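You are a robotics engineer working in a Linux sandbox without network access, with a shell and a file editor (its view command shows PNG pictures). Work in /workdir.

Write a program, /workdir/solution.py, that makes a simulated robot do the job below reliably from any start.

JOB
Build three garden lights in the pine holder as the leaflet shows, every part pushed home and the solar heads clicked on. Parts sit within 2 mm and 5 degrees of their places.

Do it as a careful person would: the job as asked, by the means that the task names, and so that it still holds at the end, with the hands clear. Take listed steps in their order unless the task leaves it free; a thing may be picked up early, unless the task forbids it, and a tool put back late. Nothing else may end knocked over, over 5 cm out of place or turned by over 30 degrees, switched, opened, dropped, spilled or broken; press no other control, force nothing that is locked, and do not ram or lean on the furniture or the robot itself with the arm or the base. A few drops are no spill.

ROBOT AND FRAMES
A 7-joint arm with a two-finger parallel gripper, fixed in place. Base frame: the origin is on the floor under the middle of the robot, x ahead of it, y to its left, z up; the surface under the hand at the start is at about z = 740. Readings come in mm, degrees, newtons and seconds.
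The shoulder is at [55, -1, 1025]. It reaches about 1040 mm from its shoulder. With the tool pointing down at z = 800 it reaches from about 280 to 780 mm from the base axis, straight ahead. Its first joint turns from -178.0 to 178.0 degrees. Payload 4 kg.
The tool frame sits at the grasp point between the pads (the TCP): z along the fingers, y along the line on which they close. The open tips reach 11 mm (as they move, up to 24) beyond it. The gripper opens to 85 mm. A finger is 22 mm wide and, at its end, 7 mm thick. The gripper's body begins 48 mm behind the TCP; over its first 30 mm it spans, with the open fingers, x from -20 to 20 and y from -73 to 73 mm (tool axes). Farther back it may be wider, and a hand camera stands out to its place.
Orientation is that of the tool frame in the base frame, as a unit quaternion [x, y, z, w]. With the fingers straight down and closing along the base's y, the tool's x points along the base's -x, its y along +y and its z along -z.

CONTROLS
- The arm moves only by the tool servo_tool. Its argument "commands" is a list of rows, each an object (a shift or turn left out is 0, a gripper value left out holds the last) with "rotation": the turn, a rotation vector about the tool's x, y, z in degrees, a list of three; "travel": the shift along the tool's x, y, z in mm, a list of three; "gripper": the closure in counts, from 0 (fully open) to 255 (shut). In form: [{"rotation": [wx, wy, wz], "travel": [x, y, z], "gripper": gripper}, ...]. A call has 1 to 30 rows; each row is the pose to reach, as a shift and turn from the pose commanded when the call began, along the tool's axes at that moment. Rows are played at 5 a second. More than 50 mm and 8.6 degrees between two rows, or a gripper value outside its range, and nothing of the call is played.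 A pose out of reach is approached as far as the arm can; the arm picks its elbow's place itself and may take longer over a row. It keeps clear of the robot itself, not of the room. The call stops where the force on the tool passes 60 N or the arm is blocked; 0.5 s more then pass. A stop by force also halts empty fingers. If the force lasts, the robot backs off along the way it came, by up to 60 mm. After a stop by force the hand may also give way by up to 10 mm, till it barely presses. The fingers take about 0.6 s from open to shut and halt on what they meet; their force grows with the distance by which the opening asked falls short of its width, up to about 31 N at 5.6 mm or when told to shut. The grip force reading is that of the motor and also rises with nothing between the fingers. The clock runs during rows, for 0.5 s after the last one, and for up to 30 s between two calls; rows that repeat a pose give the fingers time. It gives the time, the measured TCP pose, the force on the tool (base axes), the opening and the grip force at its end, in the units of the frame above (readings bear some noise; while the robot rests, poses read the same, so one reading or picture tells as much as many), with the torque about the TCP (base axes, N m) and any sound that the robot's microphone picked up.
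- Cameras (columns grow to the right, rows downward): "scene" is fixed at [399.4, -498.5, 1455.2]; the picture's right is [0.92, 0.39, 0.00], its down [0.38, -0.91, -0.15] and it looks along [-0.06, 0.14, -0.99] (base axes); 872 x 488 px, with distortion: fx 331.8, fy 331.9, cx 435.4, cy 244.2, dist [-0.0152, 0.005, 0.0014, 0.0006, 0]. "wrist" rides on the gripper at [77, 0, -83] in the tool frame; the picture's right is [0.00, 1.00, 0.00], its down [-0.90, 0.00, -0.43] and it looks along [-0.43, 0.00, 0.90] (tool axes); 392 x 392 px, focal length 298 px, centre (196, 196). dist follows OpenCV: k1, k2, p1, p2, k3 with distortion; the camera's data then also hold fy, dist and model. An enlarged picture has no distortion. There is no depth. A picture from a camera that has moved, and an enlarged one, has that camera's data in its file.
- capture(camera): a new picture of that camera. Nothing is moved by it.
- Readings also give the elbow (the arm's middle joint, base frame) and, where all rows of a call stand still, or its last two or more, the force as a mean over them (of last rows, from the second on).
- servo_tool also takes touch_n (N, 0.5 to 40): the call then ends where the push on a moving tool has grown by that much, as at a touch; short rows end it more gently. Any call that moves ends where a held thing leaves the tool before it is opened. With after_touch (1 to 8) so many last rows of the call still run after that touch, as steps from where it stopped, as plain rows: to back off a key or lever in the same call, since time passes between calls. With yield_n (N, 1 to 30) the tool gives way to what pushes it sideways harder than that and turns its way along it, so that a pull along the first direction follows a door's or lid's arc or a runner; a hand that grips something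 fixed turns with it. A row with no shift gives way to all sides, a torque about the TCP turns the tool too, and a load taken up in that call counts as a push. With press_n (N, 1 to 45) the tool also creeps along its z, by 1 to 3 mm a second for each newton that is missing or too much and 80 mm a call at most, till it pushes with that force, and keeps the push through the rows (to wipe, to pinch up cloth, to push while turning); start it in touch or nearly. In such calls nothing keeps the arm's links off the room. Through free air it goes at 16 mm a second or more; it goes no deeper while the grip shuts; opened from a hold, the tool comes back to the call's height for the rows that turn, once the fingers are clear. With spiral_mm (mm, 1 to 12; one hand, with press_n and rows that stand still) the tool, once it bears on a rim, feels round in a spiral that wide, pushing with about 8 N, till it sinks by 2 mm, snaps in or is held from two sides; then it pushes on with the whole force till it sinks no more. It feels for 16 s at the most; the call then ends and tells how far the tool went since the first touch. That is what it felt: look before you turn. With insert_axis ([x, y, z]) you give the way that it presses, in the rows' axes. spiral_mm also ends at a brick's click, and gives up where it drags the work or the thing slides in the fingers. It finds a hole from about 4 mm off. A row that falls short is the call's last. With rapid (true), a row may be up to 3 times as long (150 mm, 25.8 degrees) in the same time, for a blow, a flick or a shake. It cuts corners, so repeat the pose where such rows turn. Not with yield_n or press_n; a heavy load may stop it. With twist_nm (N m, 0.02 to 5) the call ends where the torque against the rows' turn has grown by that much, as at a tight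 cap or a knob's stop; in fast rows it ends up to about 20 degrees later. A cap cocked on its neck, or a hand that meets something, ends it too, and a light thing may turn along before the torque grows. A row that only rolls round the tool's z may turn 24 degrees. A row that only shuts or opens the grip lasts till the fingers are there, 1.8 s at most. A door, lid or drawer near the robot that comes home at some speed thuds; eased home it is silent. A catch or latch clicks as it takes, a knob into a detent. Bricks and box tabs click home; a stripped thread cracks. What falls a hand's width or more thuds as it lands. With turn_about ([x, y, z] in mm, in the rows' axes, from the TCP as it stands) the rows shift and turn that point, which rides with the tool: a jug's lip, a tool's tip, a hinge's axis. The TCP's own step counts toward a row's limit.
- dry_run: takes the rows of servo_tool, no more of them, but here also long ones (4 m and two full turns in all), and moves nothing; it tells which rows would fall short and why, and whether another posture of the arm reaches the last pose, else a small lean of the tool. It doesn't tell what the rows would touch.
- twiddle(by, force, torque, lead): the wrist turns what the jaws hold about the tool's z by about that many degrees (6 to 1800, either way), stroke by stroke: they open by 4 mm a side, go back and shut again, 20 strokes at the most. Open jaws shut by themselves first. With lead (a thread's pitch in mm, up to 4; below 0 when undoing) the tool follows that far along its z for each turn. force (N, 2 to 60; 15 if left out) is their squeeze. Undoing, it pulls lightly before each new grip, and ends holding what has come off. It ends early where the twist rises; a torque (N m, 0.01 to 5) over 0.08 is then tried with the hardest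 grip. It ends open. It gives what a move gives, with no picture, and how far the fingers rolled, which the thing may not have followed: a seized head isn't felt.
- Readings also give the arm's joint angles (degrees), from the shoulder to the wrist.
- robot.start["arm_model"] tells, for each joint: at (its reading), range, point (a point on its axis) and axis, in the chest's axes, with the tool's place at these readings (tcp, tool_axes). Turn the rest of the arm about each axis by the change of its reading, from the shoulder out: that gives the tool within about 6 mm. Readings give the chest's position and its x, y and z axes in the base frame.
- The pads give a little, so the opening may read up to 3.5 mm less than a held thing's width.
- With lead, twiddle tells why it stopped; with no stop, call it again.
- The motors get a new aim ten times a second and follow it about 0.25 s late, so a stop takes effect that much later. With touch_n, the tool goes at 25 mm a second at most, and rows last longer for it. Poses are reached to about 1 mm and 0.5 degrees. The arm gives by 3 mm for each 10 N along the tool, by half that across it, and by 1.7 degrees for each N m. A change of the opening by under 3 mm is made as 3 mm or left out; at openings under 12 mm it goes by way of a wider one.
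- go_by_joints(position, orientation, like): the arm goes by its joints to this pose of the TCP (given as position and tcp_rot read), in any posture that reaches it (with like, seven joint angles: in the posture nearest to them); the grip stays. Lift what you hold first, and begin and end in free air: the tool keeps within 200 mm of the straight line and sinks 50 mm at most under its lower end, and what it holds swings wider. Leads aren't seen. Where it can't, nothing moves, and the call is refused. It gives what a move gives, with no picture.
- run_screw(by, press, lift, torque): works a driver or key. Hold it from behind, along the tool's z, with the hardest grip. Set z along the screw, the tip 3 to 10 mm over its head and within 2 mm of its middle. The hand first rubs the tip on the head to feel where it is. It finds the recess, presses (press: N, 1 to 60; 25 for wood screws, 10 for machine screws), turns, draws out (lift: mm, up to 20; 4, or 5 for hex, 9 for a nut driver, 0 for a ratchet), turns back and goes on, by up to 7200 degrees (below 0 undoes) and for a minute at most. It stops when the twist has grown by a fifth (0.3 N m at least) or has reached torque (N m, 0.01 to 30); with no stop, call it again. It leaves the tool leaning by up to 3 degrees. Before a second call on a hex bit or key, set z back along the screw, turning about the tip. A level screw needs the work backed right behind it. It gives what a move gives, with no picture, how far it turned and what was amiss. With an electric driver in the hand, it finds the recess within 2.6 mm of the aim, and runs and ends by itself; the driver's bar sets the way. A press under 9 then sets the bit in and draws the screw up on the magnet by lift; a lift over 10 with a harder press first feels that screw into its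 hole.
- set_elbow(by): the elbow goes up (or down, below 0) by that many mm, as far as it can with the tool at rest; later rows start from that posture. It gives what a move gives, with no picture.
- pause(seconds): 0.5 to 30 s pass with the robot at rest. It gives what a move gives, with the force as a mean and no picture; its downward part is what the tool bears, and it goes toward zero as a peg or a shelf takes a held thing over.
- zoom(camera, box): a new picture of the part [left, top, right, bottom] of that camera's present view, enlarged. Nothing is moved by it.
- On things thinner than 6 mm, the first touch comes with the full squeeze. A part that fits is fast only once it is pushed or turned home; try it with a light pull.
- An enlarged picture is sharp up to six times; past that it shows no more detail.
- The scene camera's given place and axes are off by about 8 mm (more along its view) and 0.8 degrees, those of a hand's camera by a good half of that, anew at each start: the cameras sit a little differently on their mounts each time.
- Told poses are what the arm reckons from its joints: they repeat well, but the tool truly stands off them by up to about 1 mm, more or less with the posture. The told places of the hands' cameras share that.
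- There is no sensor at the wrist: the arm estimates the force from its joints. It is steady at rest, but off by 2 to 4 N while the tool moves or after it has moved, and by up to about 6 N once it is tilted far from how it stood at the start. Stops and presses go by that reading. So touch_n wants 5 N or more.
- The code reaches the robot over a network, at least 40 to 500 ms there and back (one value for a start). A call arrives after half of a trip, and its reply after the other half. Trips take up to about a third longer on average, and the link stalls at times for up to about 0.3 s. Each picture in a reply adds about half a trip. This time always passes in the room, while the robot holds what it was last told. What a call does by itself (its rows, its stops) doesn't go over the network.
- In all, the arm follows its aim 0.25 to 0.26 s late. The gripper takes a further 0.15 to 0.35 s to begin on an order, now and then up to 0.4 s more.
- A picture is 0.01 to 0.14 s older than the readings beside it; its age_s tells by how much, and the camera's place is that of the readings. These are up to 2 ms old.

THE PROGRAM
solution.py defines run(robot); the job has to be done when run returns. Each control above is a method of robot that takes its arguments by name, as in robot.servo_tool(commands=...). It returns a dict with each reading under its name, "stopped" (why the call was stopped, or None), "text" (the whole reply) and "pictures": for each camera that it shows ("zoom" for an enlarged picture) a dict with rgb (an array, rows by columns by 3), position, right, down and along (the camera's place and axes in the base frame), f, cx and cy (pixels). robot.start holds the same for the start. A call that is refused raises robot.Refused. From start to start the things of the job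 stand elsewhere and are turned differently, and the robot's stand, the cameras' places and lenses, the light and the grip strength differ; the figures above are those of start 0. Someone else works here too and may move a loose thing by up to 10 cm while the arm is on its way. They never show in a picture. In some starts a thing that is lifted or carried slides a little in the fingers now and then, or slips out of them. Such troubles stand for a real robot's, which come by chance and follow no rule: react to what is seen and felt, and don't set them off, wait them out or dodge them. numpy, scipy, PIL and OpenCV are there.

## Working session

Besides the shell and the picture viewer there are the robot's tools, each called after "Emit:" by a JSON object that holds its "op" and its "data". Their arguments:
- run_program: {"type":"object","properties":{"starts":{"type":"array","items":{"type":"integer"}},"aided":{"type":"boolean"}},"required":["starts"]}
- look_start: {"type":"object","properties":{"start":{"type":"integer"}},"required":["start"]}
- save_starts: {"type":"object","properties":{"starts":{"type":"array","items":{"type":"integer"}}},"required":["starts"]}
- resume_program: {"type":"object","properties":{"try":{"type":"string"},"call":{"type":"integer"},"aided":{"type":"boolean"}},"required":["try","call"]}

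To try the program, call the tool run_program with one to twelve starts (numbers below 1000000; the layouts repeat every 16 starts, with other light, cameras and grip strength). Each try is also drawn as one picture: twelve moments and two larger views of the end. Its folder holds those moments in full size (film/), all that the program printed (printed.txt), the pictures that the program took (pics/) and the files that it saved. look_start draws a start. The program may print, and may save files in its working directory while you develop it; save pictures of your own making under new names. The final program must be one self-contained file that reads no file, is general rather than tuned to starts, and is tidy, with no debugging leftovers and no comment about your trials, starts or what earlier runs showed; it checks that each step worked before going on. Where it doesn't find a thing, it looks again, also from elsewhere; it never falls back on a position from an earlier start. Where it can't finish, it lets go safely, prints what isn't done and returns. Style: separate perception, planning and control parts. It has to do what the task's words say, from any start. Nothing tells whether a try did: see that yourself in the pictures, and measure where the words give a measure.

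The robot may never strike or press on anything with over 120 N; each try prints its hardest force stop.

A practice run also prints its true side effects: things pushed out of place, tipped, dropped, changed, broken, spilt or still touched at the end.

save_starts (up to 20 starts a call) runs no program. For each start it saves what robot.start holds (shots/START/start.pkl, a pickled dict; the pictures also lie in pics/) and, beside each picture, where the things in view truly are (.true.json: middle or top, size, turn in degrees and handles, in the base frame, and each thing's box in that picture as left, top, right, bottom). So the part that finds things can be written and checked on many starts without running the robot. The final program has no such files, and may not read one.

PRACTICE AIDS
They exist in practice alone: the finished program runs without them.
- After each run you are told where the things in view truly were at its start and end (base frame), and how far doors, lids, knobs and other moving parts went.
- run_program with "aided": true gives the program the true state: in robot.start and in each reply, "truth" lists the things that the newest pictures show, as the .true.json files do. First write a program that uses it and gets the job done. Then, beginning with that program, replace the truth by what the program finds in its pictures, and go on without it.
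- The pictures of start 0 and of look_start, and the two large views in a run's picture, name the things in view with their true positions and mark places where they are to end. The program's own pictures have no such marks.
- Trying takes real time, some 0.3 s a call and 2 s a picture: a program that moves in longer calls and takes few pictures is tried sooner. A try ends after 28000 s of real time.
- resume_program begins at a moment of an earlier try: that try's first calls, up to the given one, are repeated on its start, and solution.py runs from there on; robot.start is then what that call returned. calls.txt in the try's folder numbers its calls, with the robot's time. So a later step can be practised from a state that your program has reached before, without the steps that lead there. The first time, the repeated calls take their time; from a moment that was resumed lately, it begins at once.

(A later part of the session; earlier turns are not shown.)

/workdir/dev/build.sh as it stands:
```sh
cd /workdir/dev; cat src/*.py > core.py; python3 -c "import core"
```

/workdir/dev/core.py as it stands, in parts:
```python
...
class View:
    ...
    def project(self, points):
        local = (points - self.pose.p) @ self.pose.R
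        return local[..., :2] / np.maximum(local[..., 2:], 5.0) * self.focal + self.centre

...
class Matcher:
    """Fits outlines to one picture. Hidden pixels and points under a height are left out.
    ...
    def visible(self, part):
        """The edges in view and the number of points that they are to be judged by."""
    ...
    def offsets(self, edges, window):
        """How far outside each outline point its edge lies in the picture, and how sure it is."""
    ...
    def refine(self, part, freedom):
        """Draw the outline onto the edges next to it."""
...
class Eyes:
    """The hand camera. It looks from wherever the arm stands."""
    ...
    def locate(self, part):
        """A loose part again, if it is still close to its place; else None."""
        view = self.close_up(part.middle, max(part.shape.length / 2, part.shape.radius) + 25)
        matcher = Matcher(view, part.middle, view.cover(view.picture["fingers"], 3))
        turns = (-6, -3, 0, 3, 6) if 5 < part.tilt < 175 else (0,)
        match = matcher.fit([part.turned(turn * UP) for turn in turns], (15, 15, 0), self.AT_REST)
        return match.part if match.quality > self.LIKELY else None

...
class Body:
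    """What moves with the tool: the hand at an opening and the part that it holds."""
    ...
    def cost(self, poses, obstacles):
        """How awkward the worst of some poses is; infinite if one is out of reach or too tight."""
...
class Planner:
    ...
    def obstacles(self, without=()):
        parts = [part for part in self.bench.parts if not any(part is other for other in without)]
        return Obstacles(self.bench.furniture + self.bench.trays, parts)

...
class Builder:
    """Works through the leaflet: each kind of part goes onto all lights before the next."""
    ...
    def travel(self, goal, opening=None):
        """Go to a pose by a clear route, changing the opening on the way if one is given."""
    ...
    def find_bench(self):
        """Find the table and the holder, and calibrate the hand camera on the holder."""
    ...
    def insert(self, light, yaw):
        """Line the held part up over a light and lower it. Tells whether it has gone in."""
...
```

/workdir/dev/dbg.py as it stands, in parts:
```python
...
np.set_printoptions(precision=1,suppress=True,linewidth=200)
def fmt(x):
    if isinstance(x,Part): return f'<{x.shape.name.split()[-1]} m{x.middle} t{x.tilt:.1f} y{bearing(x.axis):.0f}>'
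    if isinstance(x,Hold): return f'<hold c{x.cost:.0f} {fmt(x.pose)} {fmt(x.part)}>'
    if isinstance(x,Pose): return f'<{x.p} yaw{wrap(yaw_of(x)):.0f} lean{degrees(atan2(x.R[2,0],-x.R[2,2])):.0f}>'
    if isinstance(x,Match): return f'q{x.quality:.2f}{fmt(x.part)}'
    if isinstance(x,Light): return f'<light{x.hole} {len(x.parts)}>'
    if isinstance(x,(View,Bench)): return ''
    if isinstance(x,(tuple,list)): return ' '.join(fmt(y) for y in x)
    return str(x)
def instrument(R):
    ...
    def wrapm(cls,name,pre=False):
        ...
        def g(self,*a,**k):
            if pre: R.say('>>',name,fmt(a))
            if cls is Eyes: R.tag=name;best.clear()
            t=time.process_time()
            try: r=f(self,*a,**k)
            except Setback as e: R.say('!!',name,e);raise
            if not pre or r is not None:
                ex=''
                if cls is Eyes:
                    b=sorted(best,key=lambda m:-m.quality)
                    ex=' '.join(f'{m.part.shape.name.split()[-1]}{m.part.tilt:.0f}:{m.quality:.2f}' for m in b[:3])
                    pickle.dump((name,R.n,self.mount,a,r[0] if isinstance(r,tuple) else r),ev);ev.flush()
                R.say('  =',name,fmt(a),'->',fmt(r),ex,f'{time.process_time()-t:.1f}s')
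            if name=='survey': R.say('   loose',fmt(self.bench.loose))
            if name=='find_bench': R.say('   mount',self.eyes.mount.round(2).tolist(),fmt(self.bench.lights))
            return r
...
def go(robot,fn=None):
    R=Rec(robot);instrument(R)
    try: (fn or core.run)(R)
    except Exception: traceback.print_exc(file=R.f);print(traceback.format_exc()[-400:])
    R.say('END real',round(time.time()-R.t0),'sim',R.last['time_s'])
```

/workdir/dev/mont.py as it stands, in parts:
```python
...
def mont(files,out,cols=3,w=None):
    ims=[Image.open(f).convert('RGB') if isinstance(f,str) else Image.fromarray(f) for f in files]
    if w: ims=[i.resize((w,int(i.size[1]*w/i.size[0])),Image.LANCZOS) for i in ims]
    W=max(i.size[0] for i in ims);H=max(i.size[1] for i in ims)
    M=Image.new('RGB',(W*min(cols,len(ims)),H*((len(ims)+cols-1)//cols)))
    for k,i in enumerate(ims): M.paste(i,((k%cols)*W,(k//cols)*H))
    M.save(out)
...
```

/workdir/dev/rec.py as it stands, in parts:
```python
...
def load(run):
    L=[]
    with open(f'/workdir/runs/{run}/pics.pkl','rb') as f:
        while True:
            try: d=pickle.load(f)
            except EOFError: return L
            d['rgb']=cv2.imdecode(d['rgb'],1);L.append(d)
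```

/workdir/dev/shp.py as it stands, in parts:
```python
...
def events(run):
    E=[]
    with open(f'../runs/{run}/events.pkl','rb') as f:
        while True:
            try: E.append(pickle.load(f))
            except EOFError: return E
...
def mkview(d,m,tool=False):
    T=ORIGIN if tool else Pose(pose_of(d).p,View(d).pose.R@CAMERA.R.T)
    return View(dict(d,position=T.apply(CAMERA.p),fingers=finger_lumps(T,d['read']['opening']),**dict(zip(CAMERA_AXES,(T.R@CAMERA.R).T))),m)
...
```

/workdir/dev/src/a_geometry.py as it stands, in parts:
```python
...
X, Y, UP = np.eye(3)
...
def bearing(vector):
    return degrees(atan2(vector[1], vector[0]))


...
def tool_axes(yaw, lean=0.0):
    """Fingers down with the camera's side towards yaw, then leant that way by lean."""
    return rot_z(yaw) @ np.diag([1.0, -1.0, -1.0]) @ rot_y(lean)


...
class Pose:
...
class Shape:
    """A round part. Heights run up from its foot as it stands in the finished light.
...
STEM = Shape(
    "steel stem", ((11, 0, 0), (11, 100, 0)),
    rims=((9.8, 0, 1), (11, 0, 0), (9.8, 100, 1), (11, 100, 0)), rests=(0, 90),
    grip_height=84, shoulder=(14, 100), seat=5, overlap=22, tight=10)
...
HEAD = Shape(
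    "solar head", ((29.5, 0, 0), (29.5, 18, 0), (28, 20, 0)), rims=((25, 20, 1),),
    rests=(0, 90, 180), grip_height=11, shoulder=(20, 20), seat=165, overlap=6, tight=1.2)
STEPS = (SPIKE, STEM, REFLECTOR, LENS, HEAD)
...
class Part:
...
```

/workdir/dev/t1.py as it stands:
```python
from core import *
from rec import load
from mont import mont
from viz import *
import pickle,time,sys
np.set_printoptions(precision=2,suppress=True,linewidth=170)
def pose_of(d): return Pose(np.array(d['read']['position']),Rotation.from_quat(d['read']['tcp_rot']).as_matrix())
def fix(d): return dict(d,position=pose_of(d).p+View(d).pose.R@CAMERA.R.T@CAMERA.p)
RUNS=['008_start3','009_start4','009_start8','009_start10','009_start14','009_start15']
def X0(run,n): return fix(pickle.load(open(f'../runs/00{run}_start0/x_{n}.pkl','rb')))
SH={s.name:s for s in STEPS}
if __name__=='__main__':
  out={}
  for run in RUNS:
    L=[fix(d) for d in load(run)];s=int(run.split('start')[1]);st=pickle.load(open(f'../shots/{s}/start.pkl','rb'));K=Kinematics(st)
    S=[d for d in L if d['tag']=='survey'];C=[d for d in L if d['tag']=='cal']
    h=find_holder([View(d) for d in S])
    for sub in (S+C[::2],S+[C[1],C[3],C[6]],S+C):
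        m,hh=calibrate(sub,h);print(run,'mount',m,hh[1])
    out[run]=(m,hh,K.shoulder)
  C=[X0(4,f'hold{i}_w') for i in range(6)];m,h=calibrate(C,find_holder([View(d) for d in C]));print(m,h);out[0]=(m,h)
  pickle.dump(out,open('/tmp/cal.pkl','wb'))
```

View /tmp/m.png

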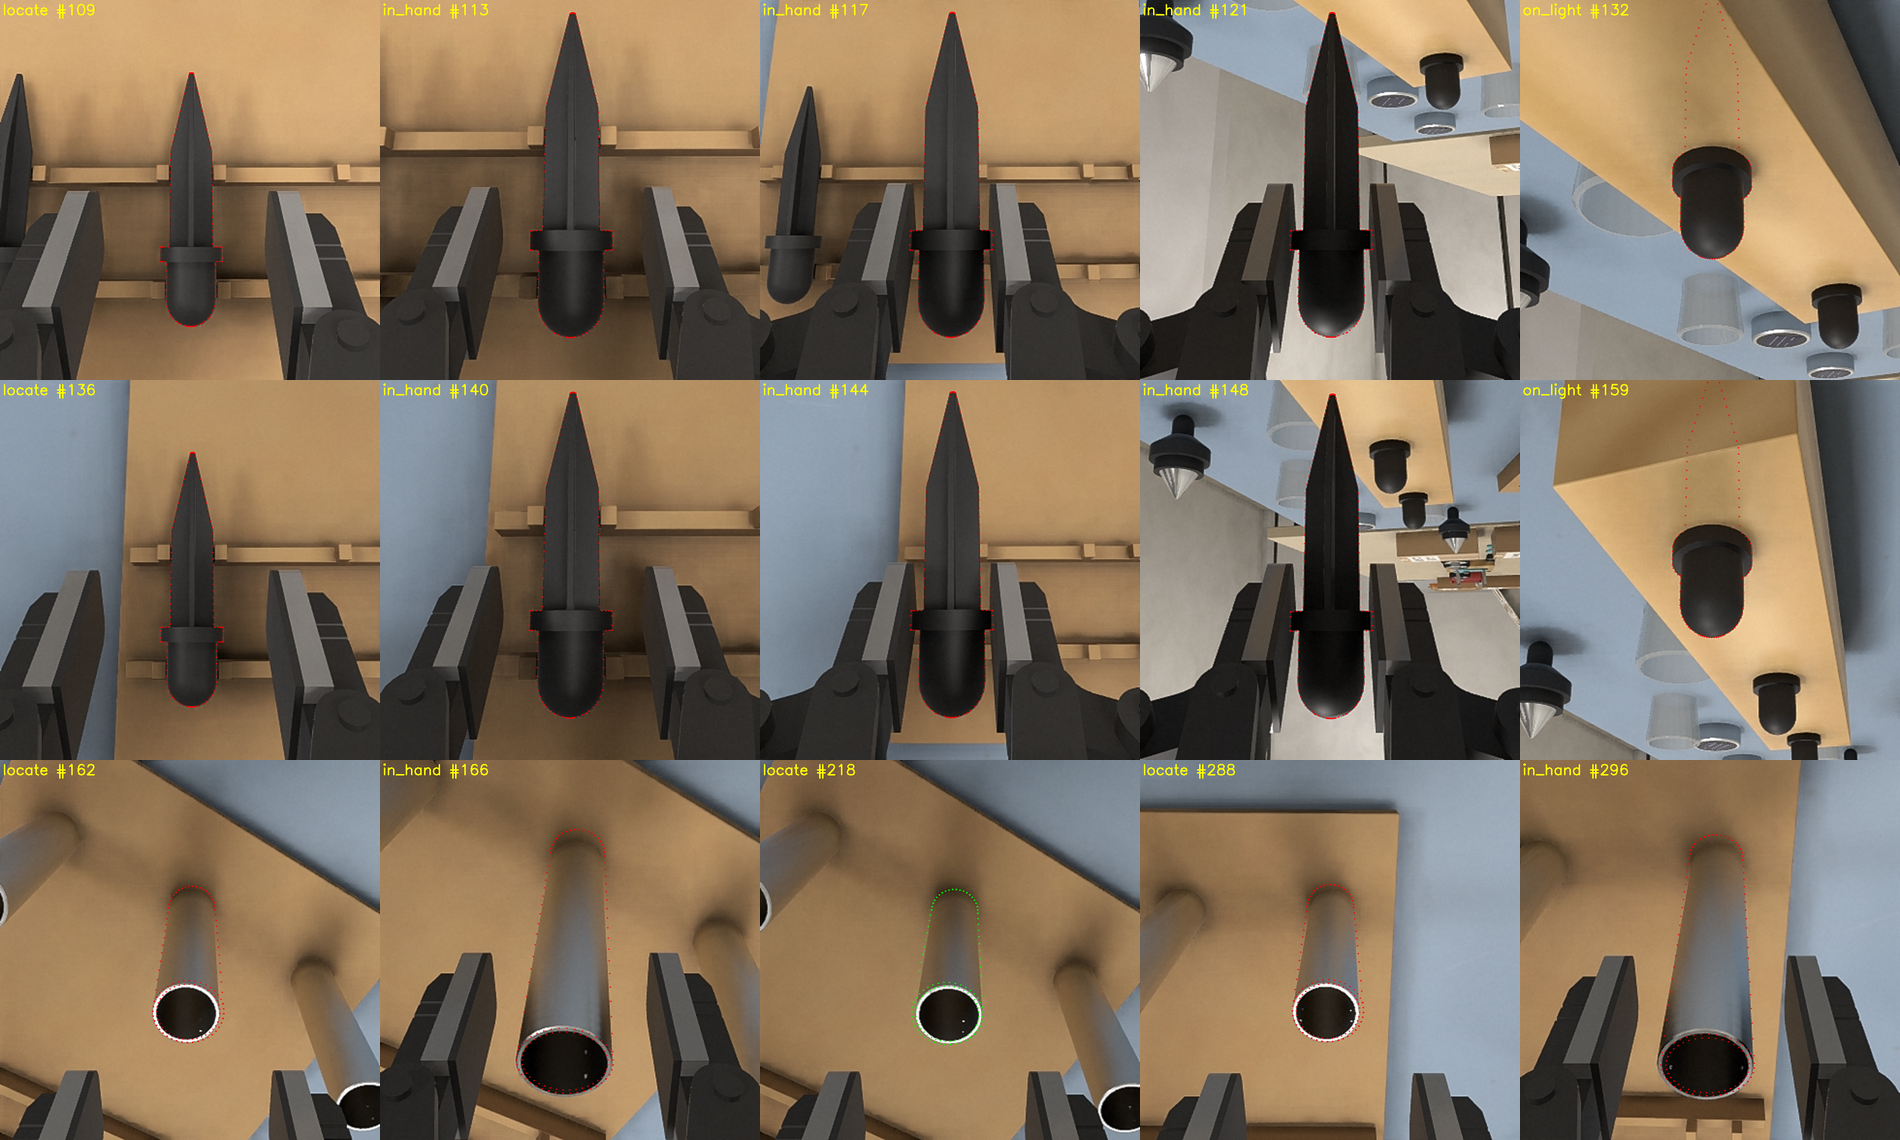

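```bash
cd /workdir/dev; grep -c identify ../runs/011_start0/log.txt; grep 'identify.*None' ../runs/011_start0/log.txt | head -14| cut -c1-150; cat > t2.py <<'E'
from shp import *
run='011_start0';P={d['n']:d for d in load(run)};E={e[1]:e for e in events(run)};ims=[]
for n in (162,166,288):
    m=E[n][2];v=mkview(P[n],m);c=np.array([[684,-209.3,852.],[648,-269.6,852]][n>200])
    g=np.stack(np.meshgrid(*[np.arange(-15,15,.06)]*2,[0]),-1)[:,:,0]
    im=cv2.remap(v.rgb,v.project(c+g).astype(np.float32),None,cv2.INTER_CUBIC)
    sh=Shape('x',((9.3,-1,None),(9.3,0,None)),rims=((9.3,0,1),),slack=1);M=Matcher(v,c);p=M.refine(Part(sh,c,UP),(5,5,.01,.01,.01,.01)).part
    e,_=M.visible(p);o,s=M.offsets(e,1);print(n,p.foot,9.3+np.median(o),o.std())
    sh=Shape('x',((10.6,-1,None),(10.6,0,None)),rims=((10.6,0,-1),),slack=1);e,_=M.visible(Part(sh,p.foot,UP));o,s=M.offsets(e,1);print((10.6+o)[::3])
    sh=Shape('x',((10.6,0,0),(10.6,100,0)),slack=1);e,_=M.visible(Part(sh,p.foot-100*UP,UP));o,s=M.offsets(e,1);print(np.c_[e.points[:,2]-752,10.6+o][::5].T)
    ims.append(im)
m=pickle.load(open('/tmp/cal.pkl','rb'))[0][0]
import glob
ims+=[X0(6,n)['rgb'] for n in('b00','b10','b20','b21','b30')]
mont(ims,'/tmp/m.png',4,480)
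E
rm /tmp/m.png; python3 t2.py
```

```text
177
  = identify  [ 746.8 -130.4  770. ] -> None stem0:0.64 stem0:0.43 head90:0.37 10.7s
  = identify  [ 730.5 -167.9  770. ] -> None stem0:0.68 head90:0.52 head90:0.52 9.4s
  = identify  [ 690.6 -239.5  770. ] -> None stem0:0.68 stem0:0.48 head90:0.36 10.6s
  = identify  [ 649.9 -309.6  770. ] -> None stem0:0.69 stem0:0.46 head90:0.39 10.3s
  = identify  [ 704.3 -199.9  770. ] -> None stem0:0.70 stem1:0.47 head90:0.36 10.9s
  = identify  [ 705.4 -200.9  770. ] -> None stem0:0.69 stem0:0.46 head90:0.37 13.3s
  = identify  [ 691.3 -240.4  770. ] -> None stem0:0.72 stem0:0.47 head90:0.38 12.9s
  = identify  [ 649.2 -310.4  770. ] -> None stem0:0.67 stem0:0.46 head90:0.41 12.1s
  = identify  [ 704.6 -201.7  770. ] -> None stem0:0.65 stem0:0.49 head90:0.37 9.9s
  = identify  [ 313.1 -469.1  770. ] -> None lens0:0.47 lens180:0.30 lens85:0.21 2.6s
  = identify  [ 705.3 -201.4  770. ] -> None stem0:0.65 stem0:0.47 head90:0.37 13.8s
  = identify  [ 690.7 -240.4  770. ] -> None stem0:0.66 stem0:0.50 head90:0.38 12.9s
  = identify  [ 709.9 -245.   770. ] -> None stem0:0.70 stem1:0.45 stem90:0.45 10.5s
  = identify  [ 720.1 -214.7  770. ] -> None stem0:0.65 stem1:0.46 base90:0.39 7.0s
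162 [ 683.45 -209.14  852.  ] 9.256176961198415 0.036341935899638404
[10.21 10.46 10.39 10.16 10.17 10.24 10.24 10.3  10.33 10.19 10.24 10.22 10.23 10.27]
[[ -0.    -0.    -0.    -0.     3.85  26.92  42.31  65.38  80.77 100.   100.   100.   100.   100.  ]
 [ 11.04  10.17  10.34  10.34  10.44  10.32  10.37  10.41  10.42  10.21  10.24  10.27  10.21  10.24]]
166 [ 683.18 -209.41  852.  ] 9.321216641429158 0.02802950682384766
[10.77 10.73 10.61 10.04 10.04 10.88 10.68 10.83 10.89 10.82  9.92 10.16 10.61 10.73]
[[  0.     0.     0.     0.     2.78  19.44  30.56  47.22  58.33  75.    86.11 100.   100.   100.   100.   100.  ]
 [ 10.22  10.24  10.1   10.32  10.32  10.39  10.44  10.43  10.42  10.43  10.39  10.48  10.31   9.8   10.27  10.42]]
288 [ 647.55 -269.24  852.  ] 9.250653664093957 0.035381904044518894
[10.35 10.22 10.34 10.14 10.13 10.17 10.19 10.17 10.21 10.25 10.17 10.27 10.28 10.26]
[[ -0.    -0.    -0.    -0.     3.85  26.92  42.31  65.38  80.77 100.   100.   100.   100.   100.  ]
 [  9.03   9.92  10.4   10.22   9.66  10.65  10.35  10.47  10.4   10.16  10.17  10.19  10.26  10.17]]
```

View /tmp/m.png

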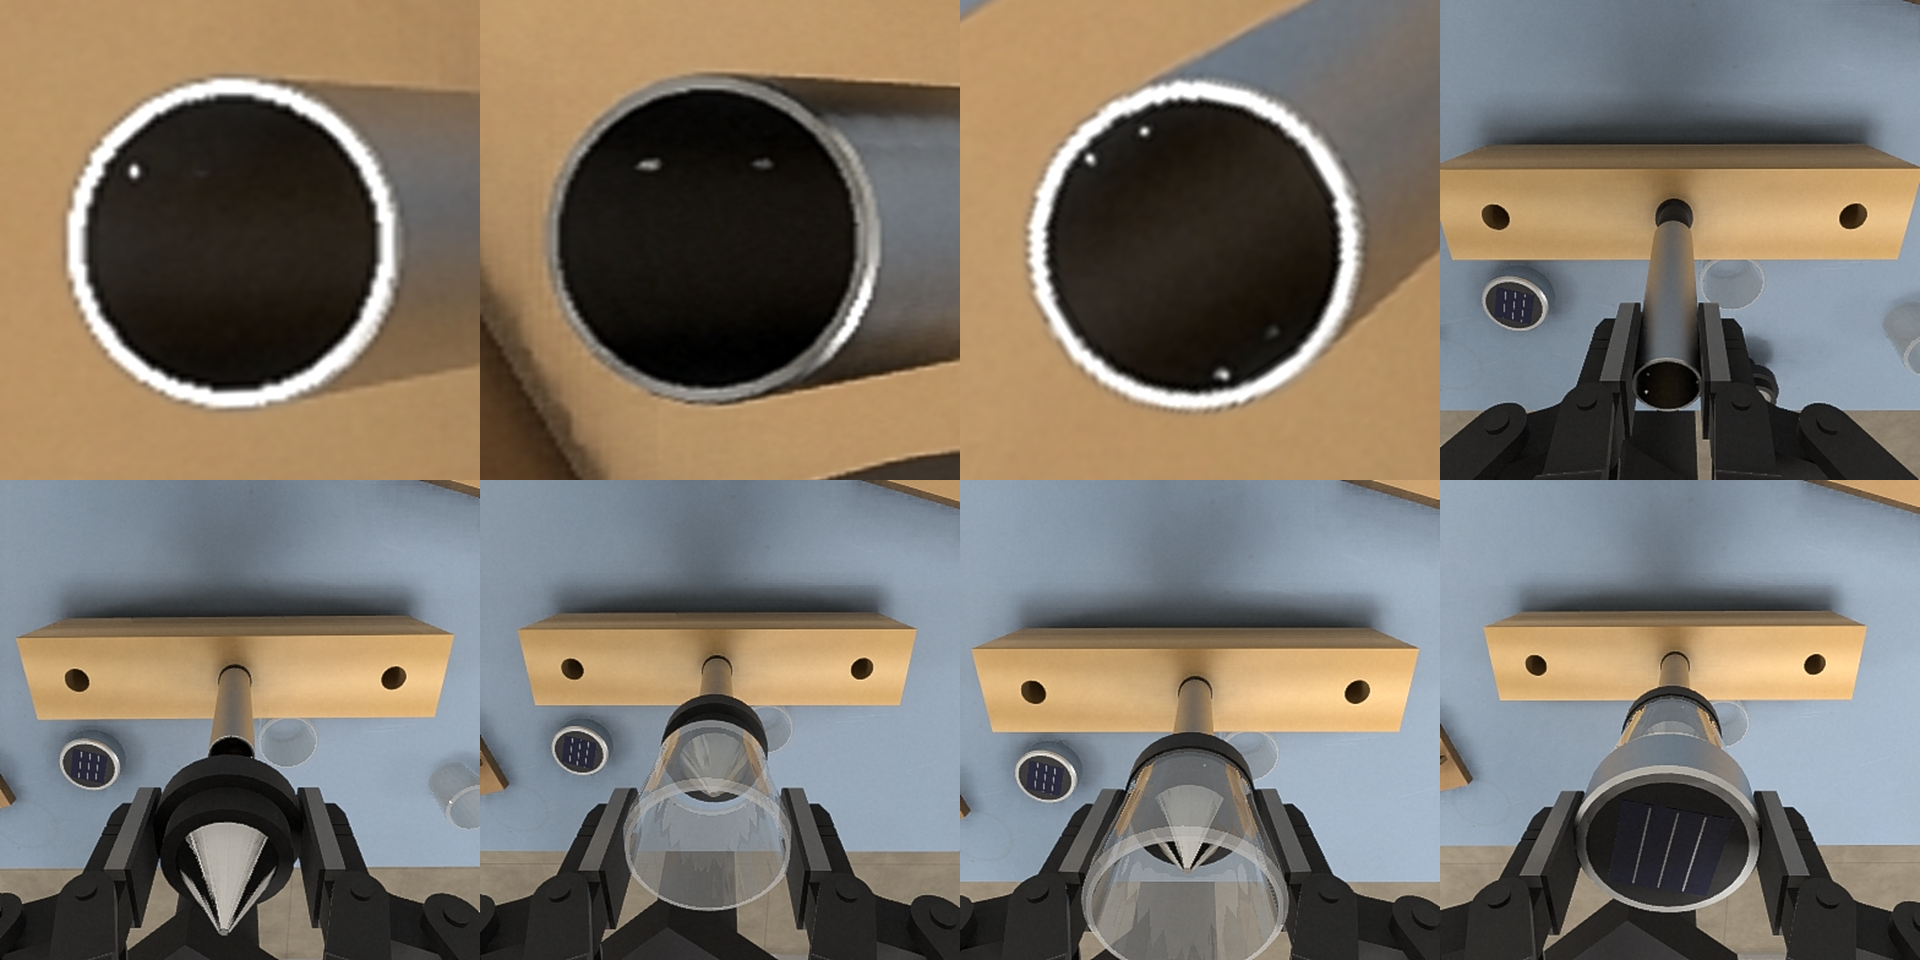

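```bash
cd /workdir/dev; python3 - <<'E'
p='src/a_geometry.py';s=open(p).read()
s=s.replace('''"steel stem", ((11, 0, 0), (11, 100, 0)),
    rims=((9.8, 0, 1), (11, 0, 0), (9.8, 100, 1), (11, 100, 0)), rests=(0, 90),''','''"steel stem", ((10, 0, None), (10.4, 0.4, 0), (10.4, 99.6, 0), (10, 100, None)),
    rims=((9.3, 0, 1), (9.3, 100, 1)), rests=(0, 90),''')
s=s.replace("((29.5, 0, 0), (29.5, 18, 0), (28, 20, 0)), rims=((25, 20, 1),)","((29.1, 0, 0), (29.1, 18, 0), (27.5, 20, 0)), rims=((24.5, 20, 1),)")
open(p,'w').write(s)
s=open('dbg.py').read()
s=s.replace("            if pre: R.say","            if name=='recover':\n                R.rec=R.__dict__.get('rec',0)+1\n                if R.rec>MAXREC: raise RuntimeError('too many setbacks')\n            if pre: R.say").replace("def fmt(x):","MAXREC=3\ndef fmt(x):")
open('dbg.py','w').write(s)
E
sh build.sh; cp ../solution.py wrap.py; cat > ../solution.py <<'E'
import sys; sys.path.insert(0,'/workdir/dev')
import dbg
from core import *
def job(R):
    TR=R.start['truth'];B=Builder(R);B.find_bench();SH={s.name:s for s in STEPS};Eyes.LIKELY=0
    P=[Part(SH[t['name']],np.r_[t['centre'][:2],752 if 'stem' in t['name'] else 740],UP) for t in TR if t['name'] in SH and t['tilt']<5]
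    B.bench.loose=P;sh=B.kinematics.shoulder
    for s in STEPS[1:]:
        def views(p):
            out=[]
            for yaw,lean,h in((0,0,70),(90,0,45),(-90,-25,60),(130,-35,55),(0,-30,50),(0,28,60),(-130,-15,50),(40,45,60)):
                A=tool_axes(bearing(p.foot-sh)+yaw,lean);q=Pose(p.top+(h-5)*UP-A@(10*UP),A)
                if Body(B.kinematics,85).cost([q],B.planner.obstacles())<60: out.append(q)
            return out
        p=max([p for p in P if p.shape is s],key=lambda p:len(views(p)))
        for q in views(p): B.travel(q);B.eyes.locate(p)
def run(robot): dbg.go(robot,job)
E
```

```text
(no output)
```

Emit:
{"op": "run_program", "data": {"starts": [1,10], "aided": true}}

```text
start 1: the program ran to its end; ended at 257 s after 120 calls; force stops 0; side effects: none; picture: runs/012_start1/film.png
truly, at the start (base frame, mm): ground spike middle [61.0, 590.0, 773.0], turned -53.0 degrees; steel stem middle [173.0, 674.0, 802.0], turned -53.0 degrees; reflector base middle [406.0, 143.0, 777.0], turned -137.0 degrees; ribbed lens middle [232.0, 362.0, 762.0], turned -101.0 degrees; ground spike middle [102.0, 534.0, 773.0], turned -53.0 degrees; steel stem middle [215.0, 618.0, 802.0], turned -53.0 degrees; reflector base middle [642.0, 442.0, 777.0], turned -42.0 degrees; ribbed lens middle [475.0, 187.0, 762.0], turned -81.0 degrees; ground spike middle [144.0, 478.0, 773.0], turned -53.0 degrees; steel stem middle [257.0, 562.0, 802.0], turned -53.0 degrees; reflector base middle [887.0, 146.0, 777.0], turned 25.0 degrees; ribbed lens middle [654.0, -93.0, 762.0], turned -54.0 degrees; solar head middle [527.0, 73.0, 750.0], turned 0.0 degrees; solar head middle [396.0, 286.0, 750.0], turned 115.0 degrees; solar head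 middle [701.0, -8.0, 750.0], turned 107.0 degrees; parts board middle [147.0, 567.0, 756.0], turned -53.0 degrees
truly, at the end (base frame, mm): ground spike middle [61.0, 590.0, 773.0], turned -53.0 degrees; reflector base middle [406.0, 143.0, 777.0], turned -137.0 degrees; ribbed lens middle [232.0, 362.0, 762.0], turned -101.0 degrees; ground spike middle [102.0, 534.0, 773.0], turned -53.0 degrees; reflector base middle [642.0, 442.0, 777.0], turned -42.0 degrees; ribbed lens middle [475.0, 187.0, 762.0], turned -81.0 degrees; ground spike middle [144.0, 478.0, 773.0], turned -53.0 degrees; reflector base middle [887.0, 146.0, 777.0], turned 25.0 degrees; ribbed lens middle [654.0, -93.0, 762.0], turned -54.0 degrees; solar head middle [527.0, 73.0, 750.0], turned 0.0 degrees; solar head middle [396.0, 286.0, 750.0], turned 115.0 degrees; solar head middle [701.0, -8.0, 750.0], turned 107.0 degrees; dish block middle [686.0, 163.0, 751.0], turned -45.0 degrees

start 10: the program ran to its end; ended at 303 s after 127 calls; force stops 0; side effects: none; picture: runs/012_start10/film.png
truly, at the start (base frame, mm): ground spike middle [519.0, 367.0, 773.0], turned -84.0 degrees; steel stem middle [659.0, 381.0, 802.0], turned -84.0 degrees; reflector base middle [425.0, -194.0, 777.0], turned 158.0 degrees; ribbed lens middle [727.0, -344.0, 762.0], turned 92.0 degrees; ground spike middle [526.0, 297.0, 773.0], turned -84.0 degrees; steel stem middle [666.0, 311.0, 802.0], turned -84.0 degrees; reflector base middle [444.0, -474.0, 777.0], turned -50.0 degrees; ribbed lens middle [503.0, 35.0, 762.0], turned -34.0 degrees; ground spike middle [533.0, 228.0, 773.0], turned -84.0 degrees; steel stem middle [673.0, 241.0, 802.0], turned -84.0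 degrees; reflector base middle [560.0, -273.0, 777.0], turned 55.0 degrees; ribbed lens middle [490.0, -388.0, 762.0], turned -121.0 degrees; solar head middle [528.0, -61.0, 750.0], turned 38.0 degrees; solar head middle [508.0, -177.0, 750.0], turned -175.0 degrees; solar head middle [555.0, -516.0, 750.0], turned 113.0 degrees; parts board middle [581.0, 303.0, 756.0], turned -84.0 degrees
truly, at the end (base frame, mm): ground spike middle [519.0, 367.0, 773.0], turned -84.0 degrees; steel stem middle [659.0, 381.0, 802.0], turned -84.0 degrees; reflector base middle [425.0, -194.0, 777.0], turned 158.0 degrees; ribbed lens middle [727.0, -344.0, 762.0], turned 92.0 degrees; ground spike middle [526.0, 297.0, 773.0], turned -84.0 degrees; steel stem middle [666.0, 311.0, 802.0], turned -84.0 degrees; reflector base middle [444.0, -474.0, 777.0], turned -50.0 degrees; ribbed lens middle [503.0, 35.0, 762.0], turned -34.0 degrees; ground spike middle [533.0, 228.0, 773.0], turned -84.0 degrees; steel stem middle [673.0, 241.0, 802.0], turned -84.0 degrees; reflector base middle [560.0, -273.0, 777.0], turned 55.0 degrees; ribbed lens middle [490.0, -388.0, 762.0], turned -121.0 degrees; solar head middle [528.0, -61.0, 750.0], turned 38.0 degrees; solar head middle [508.0, -177.0, 750.0], turned -175.0 degrees; solar head middle [555.0, -516.0, 750.0], turned 113.0 degrees; dish block middle [650.0, -320.0, 751.0], turned -90.0 degrees
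```

```bash
cd /workdir/dev; tail -qn1 ../runs/012*/log.txt; python3 shp.py locate 012; grep -h locate ../runs/012*/log.txt | awk '{printf "%s ", $(NF-1)}'
```

```text
END real 135 sim 256.5
END real 156 sim 302.7
base c 3.2 6.9 n 33 dr,dh [-0.16  0.16] mad 0.06 vote 0.83 slope 1.32
base c 5.9 8.5 n 34 dr,dh [-0.08  0.22] mad 0.13 vote 0.51 slope 1.54
base c 32 24 n 284 dr,dh [-0.07 -0.2 ] mad 0.04 vote 0.89 slope 2.47
base c 43 24 n 350 dr,dh [-0.08  0.05] mad 0.05 vote 0.90 slope 3.61
base c 53 15 n 490 dr,dh [-0.04 -0.15] mad 0.05 vote 0.76 slope 2.51
base c 53 19.5 n 230 dr,dh [ 0.07 -0.21] mad 0.05 vote 0.84 slope 3.75
base c 74 1 n 85 dr,dh [0.2  0.01] mad 0.03 vote 0.82 slope 1.69
base s 32 0 n 66 dr,dh [-0.03 -0.  ] mad 0.04 vote 0.93 slope 3.66
base s 53 0 n 32 dr,dh [0.04 0.  ] mad 0.15 vote 0.62 slope 0.96
lens c 0 22.2 n 286 dr,dh [0.54 0.04] mad 0.18 vote 0.46 slope 0.33
lens c 38 26 n 51 dr,dh [-0.15 -0.07] mad 0.14 vote 0.65 slope 0.68
lens c 43.5 26 n 1539 dr,dh [0.04 0.21] mad 0.08 vote 0.78 slope 0.79
lens c 45 22.7 n 912 dr,dh [0.45 0.43] mad 0.09 vote 0.64 slope 0.40
lens s 0 0 n 52 dr,dh [ 0.32 -0.  ] mad 0.22 vote 0.44 slope 0.38
lens s 10 0 n 140 dr,dh [ 0.25 -0.  ] mad 0.20 vote 0.60 slope 0.38
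lens s 38 0 n 44 dr,dh [ 0. -0.] mad 0.13 vote 0.61 slope 0.65
lens s 43.5 0 n 20 dr,dh [0.22 0.  ] mad 0.19 vote 0.76 slope 0.93
head c 0 29.1 n 352 dr,dh [ 0.03 -0.26] mad 0.05 vote 0.63 slope 0.48
head c 18 29.1 n 616 dr,dh [ 0.05 -0.34] mad 0.08 vote 0.81 slope 1.30
head c 20 24.5 n 976 dr,dh [0.08 0.23] mad 0.10 vote 0.92 slope 5.01
head c 20 27.5 n 192 dr,dh [0.14 0.04] mad 0.07 vote 0.84 slope 0.91
head s 0 0 n 114 dr,dh [ 0.03 -0.  ] mad 0.12 vote 0.56 slope 0.68
head s 18 0 n 18 dr,dh [0.14 0.  ] mad 0.10 vote 0.85 slope 1.31
stem c 0.4 10.4 n 229 dr,dh [ 0.   -0.69] mad 0.11 vote 0.42 slope 0.38
stem c 99.6 10.4 n 297 dr,dh [-0.03 -0.31] mad 0.16 vote 0.80 slope 2.06
stem c 100 9.3 n 560 dr,dh [-0.04  0.25] mad 0.05 vote 0.91 slope 6.10
stem s 0.4 0 n 350 dr,dh [ 0.03 -0.  ] mad 0.06 vote 0.66 slope 0.80
stem0:0.71 stem0:0.69 stem0:0.73 stem0:0.77 stem0:0.74 stem0:0.69 stem0:0.91 base0:0.84 base0:0.86 base0:0.79 base0:0.80 base0:0.78 base0:0.82 lens0:0.70 lens0:0.72 lens0:0.63 lens0:0.61 lens0:0.63 lens0:0.81 lens0:0.72 lens0:0.75 head0:0.76 head0:0.81 head0:0.77 head0:0.79 head0:0.76 head0:0.87 head0:0.82 head0:0.85 stem0:0.75 stem0:0.74 stem0:0.75 stem0:0.79 stem0:0.78 stem0:0.73 stem0:0.88 base0:0.87 base0:0.86 base0:0.82 base0:0.81 base0:0.80 base0:0.86 base0:0.84 base0:0.90 lens0:0.73 lens0:0.78 lens0:0.73 lens0:0.71 lens0:0.69 lens0:0.84 lens0:0.78 lens0:0.80 head0:0.83 head0:0.80 head0:0.83 head0:0.82 head0:0.83 head0:0.90 head0:0.86 head0:0.86 
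```

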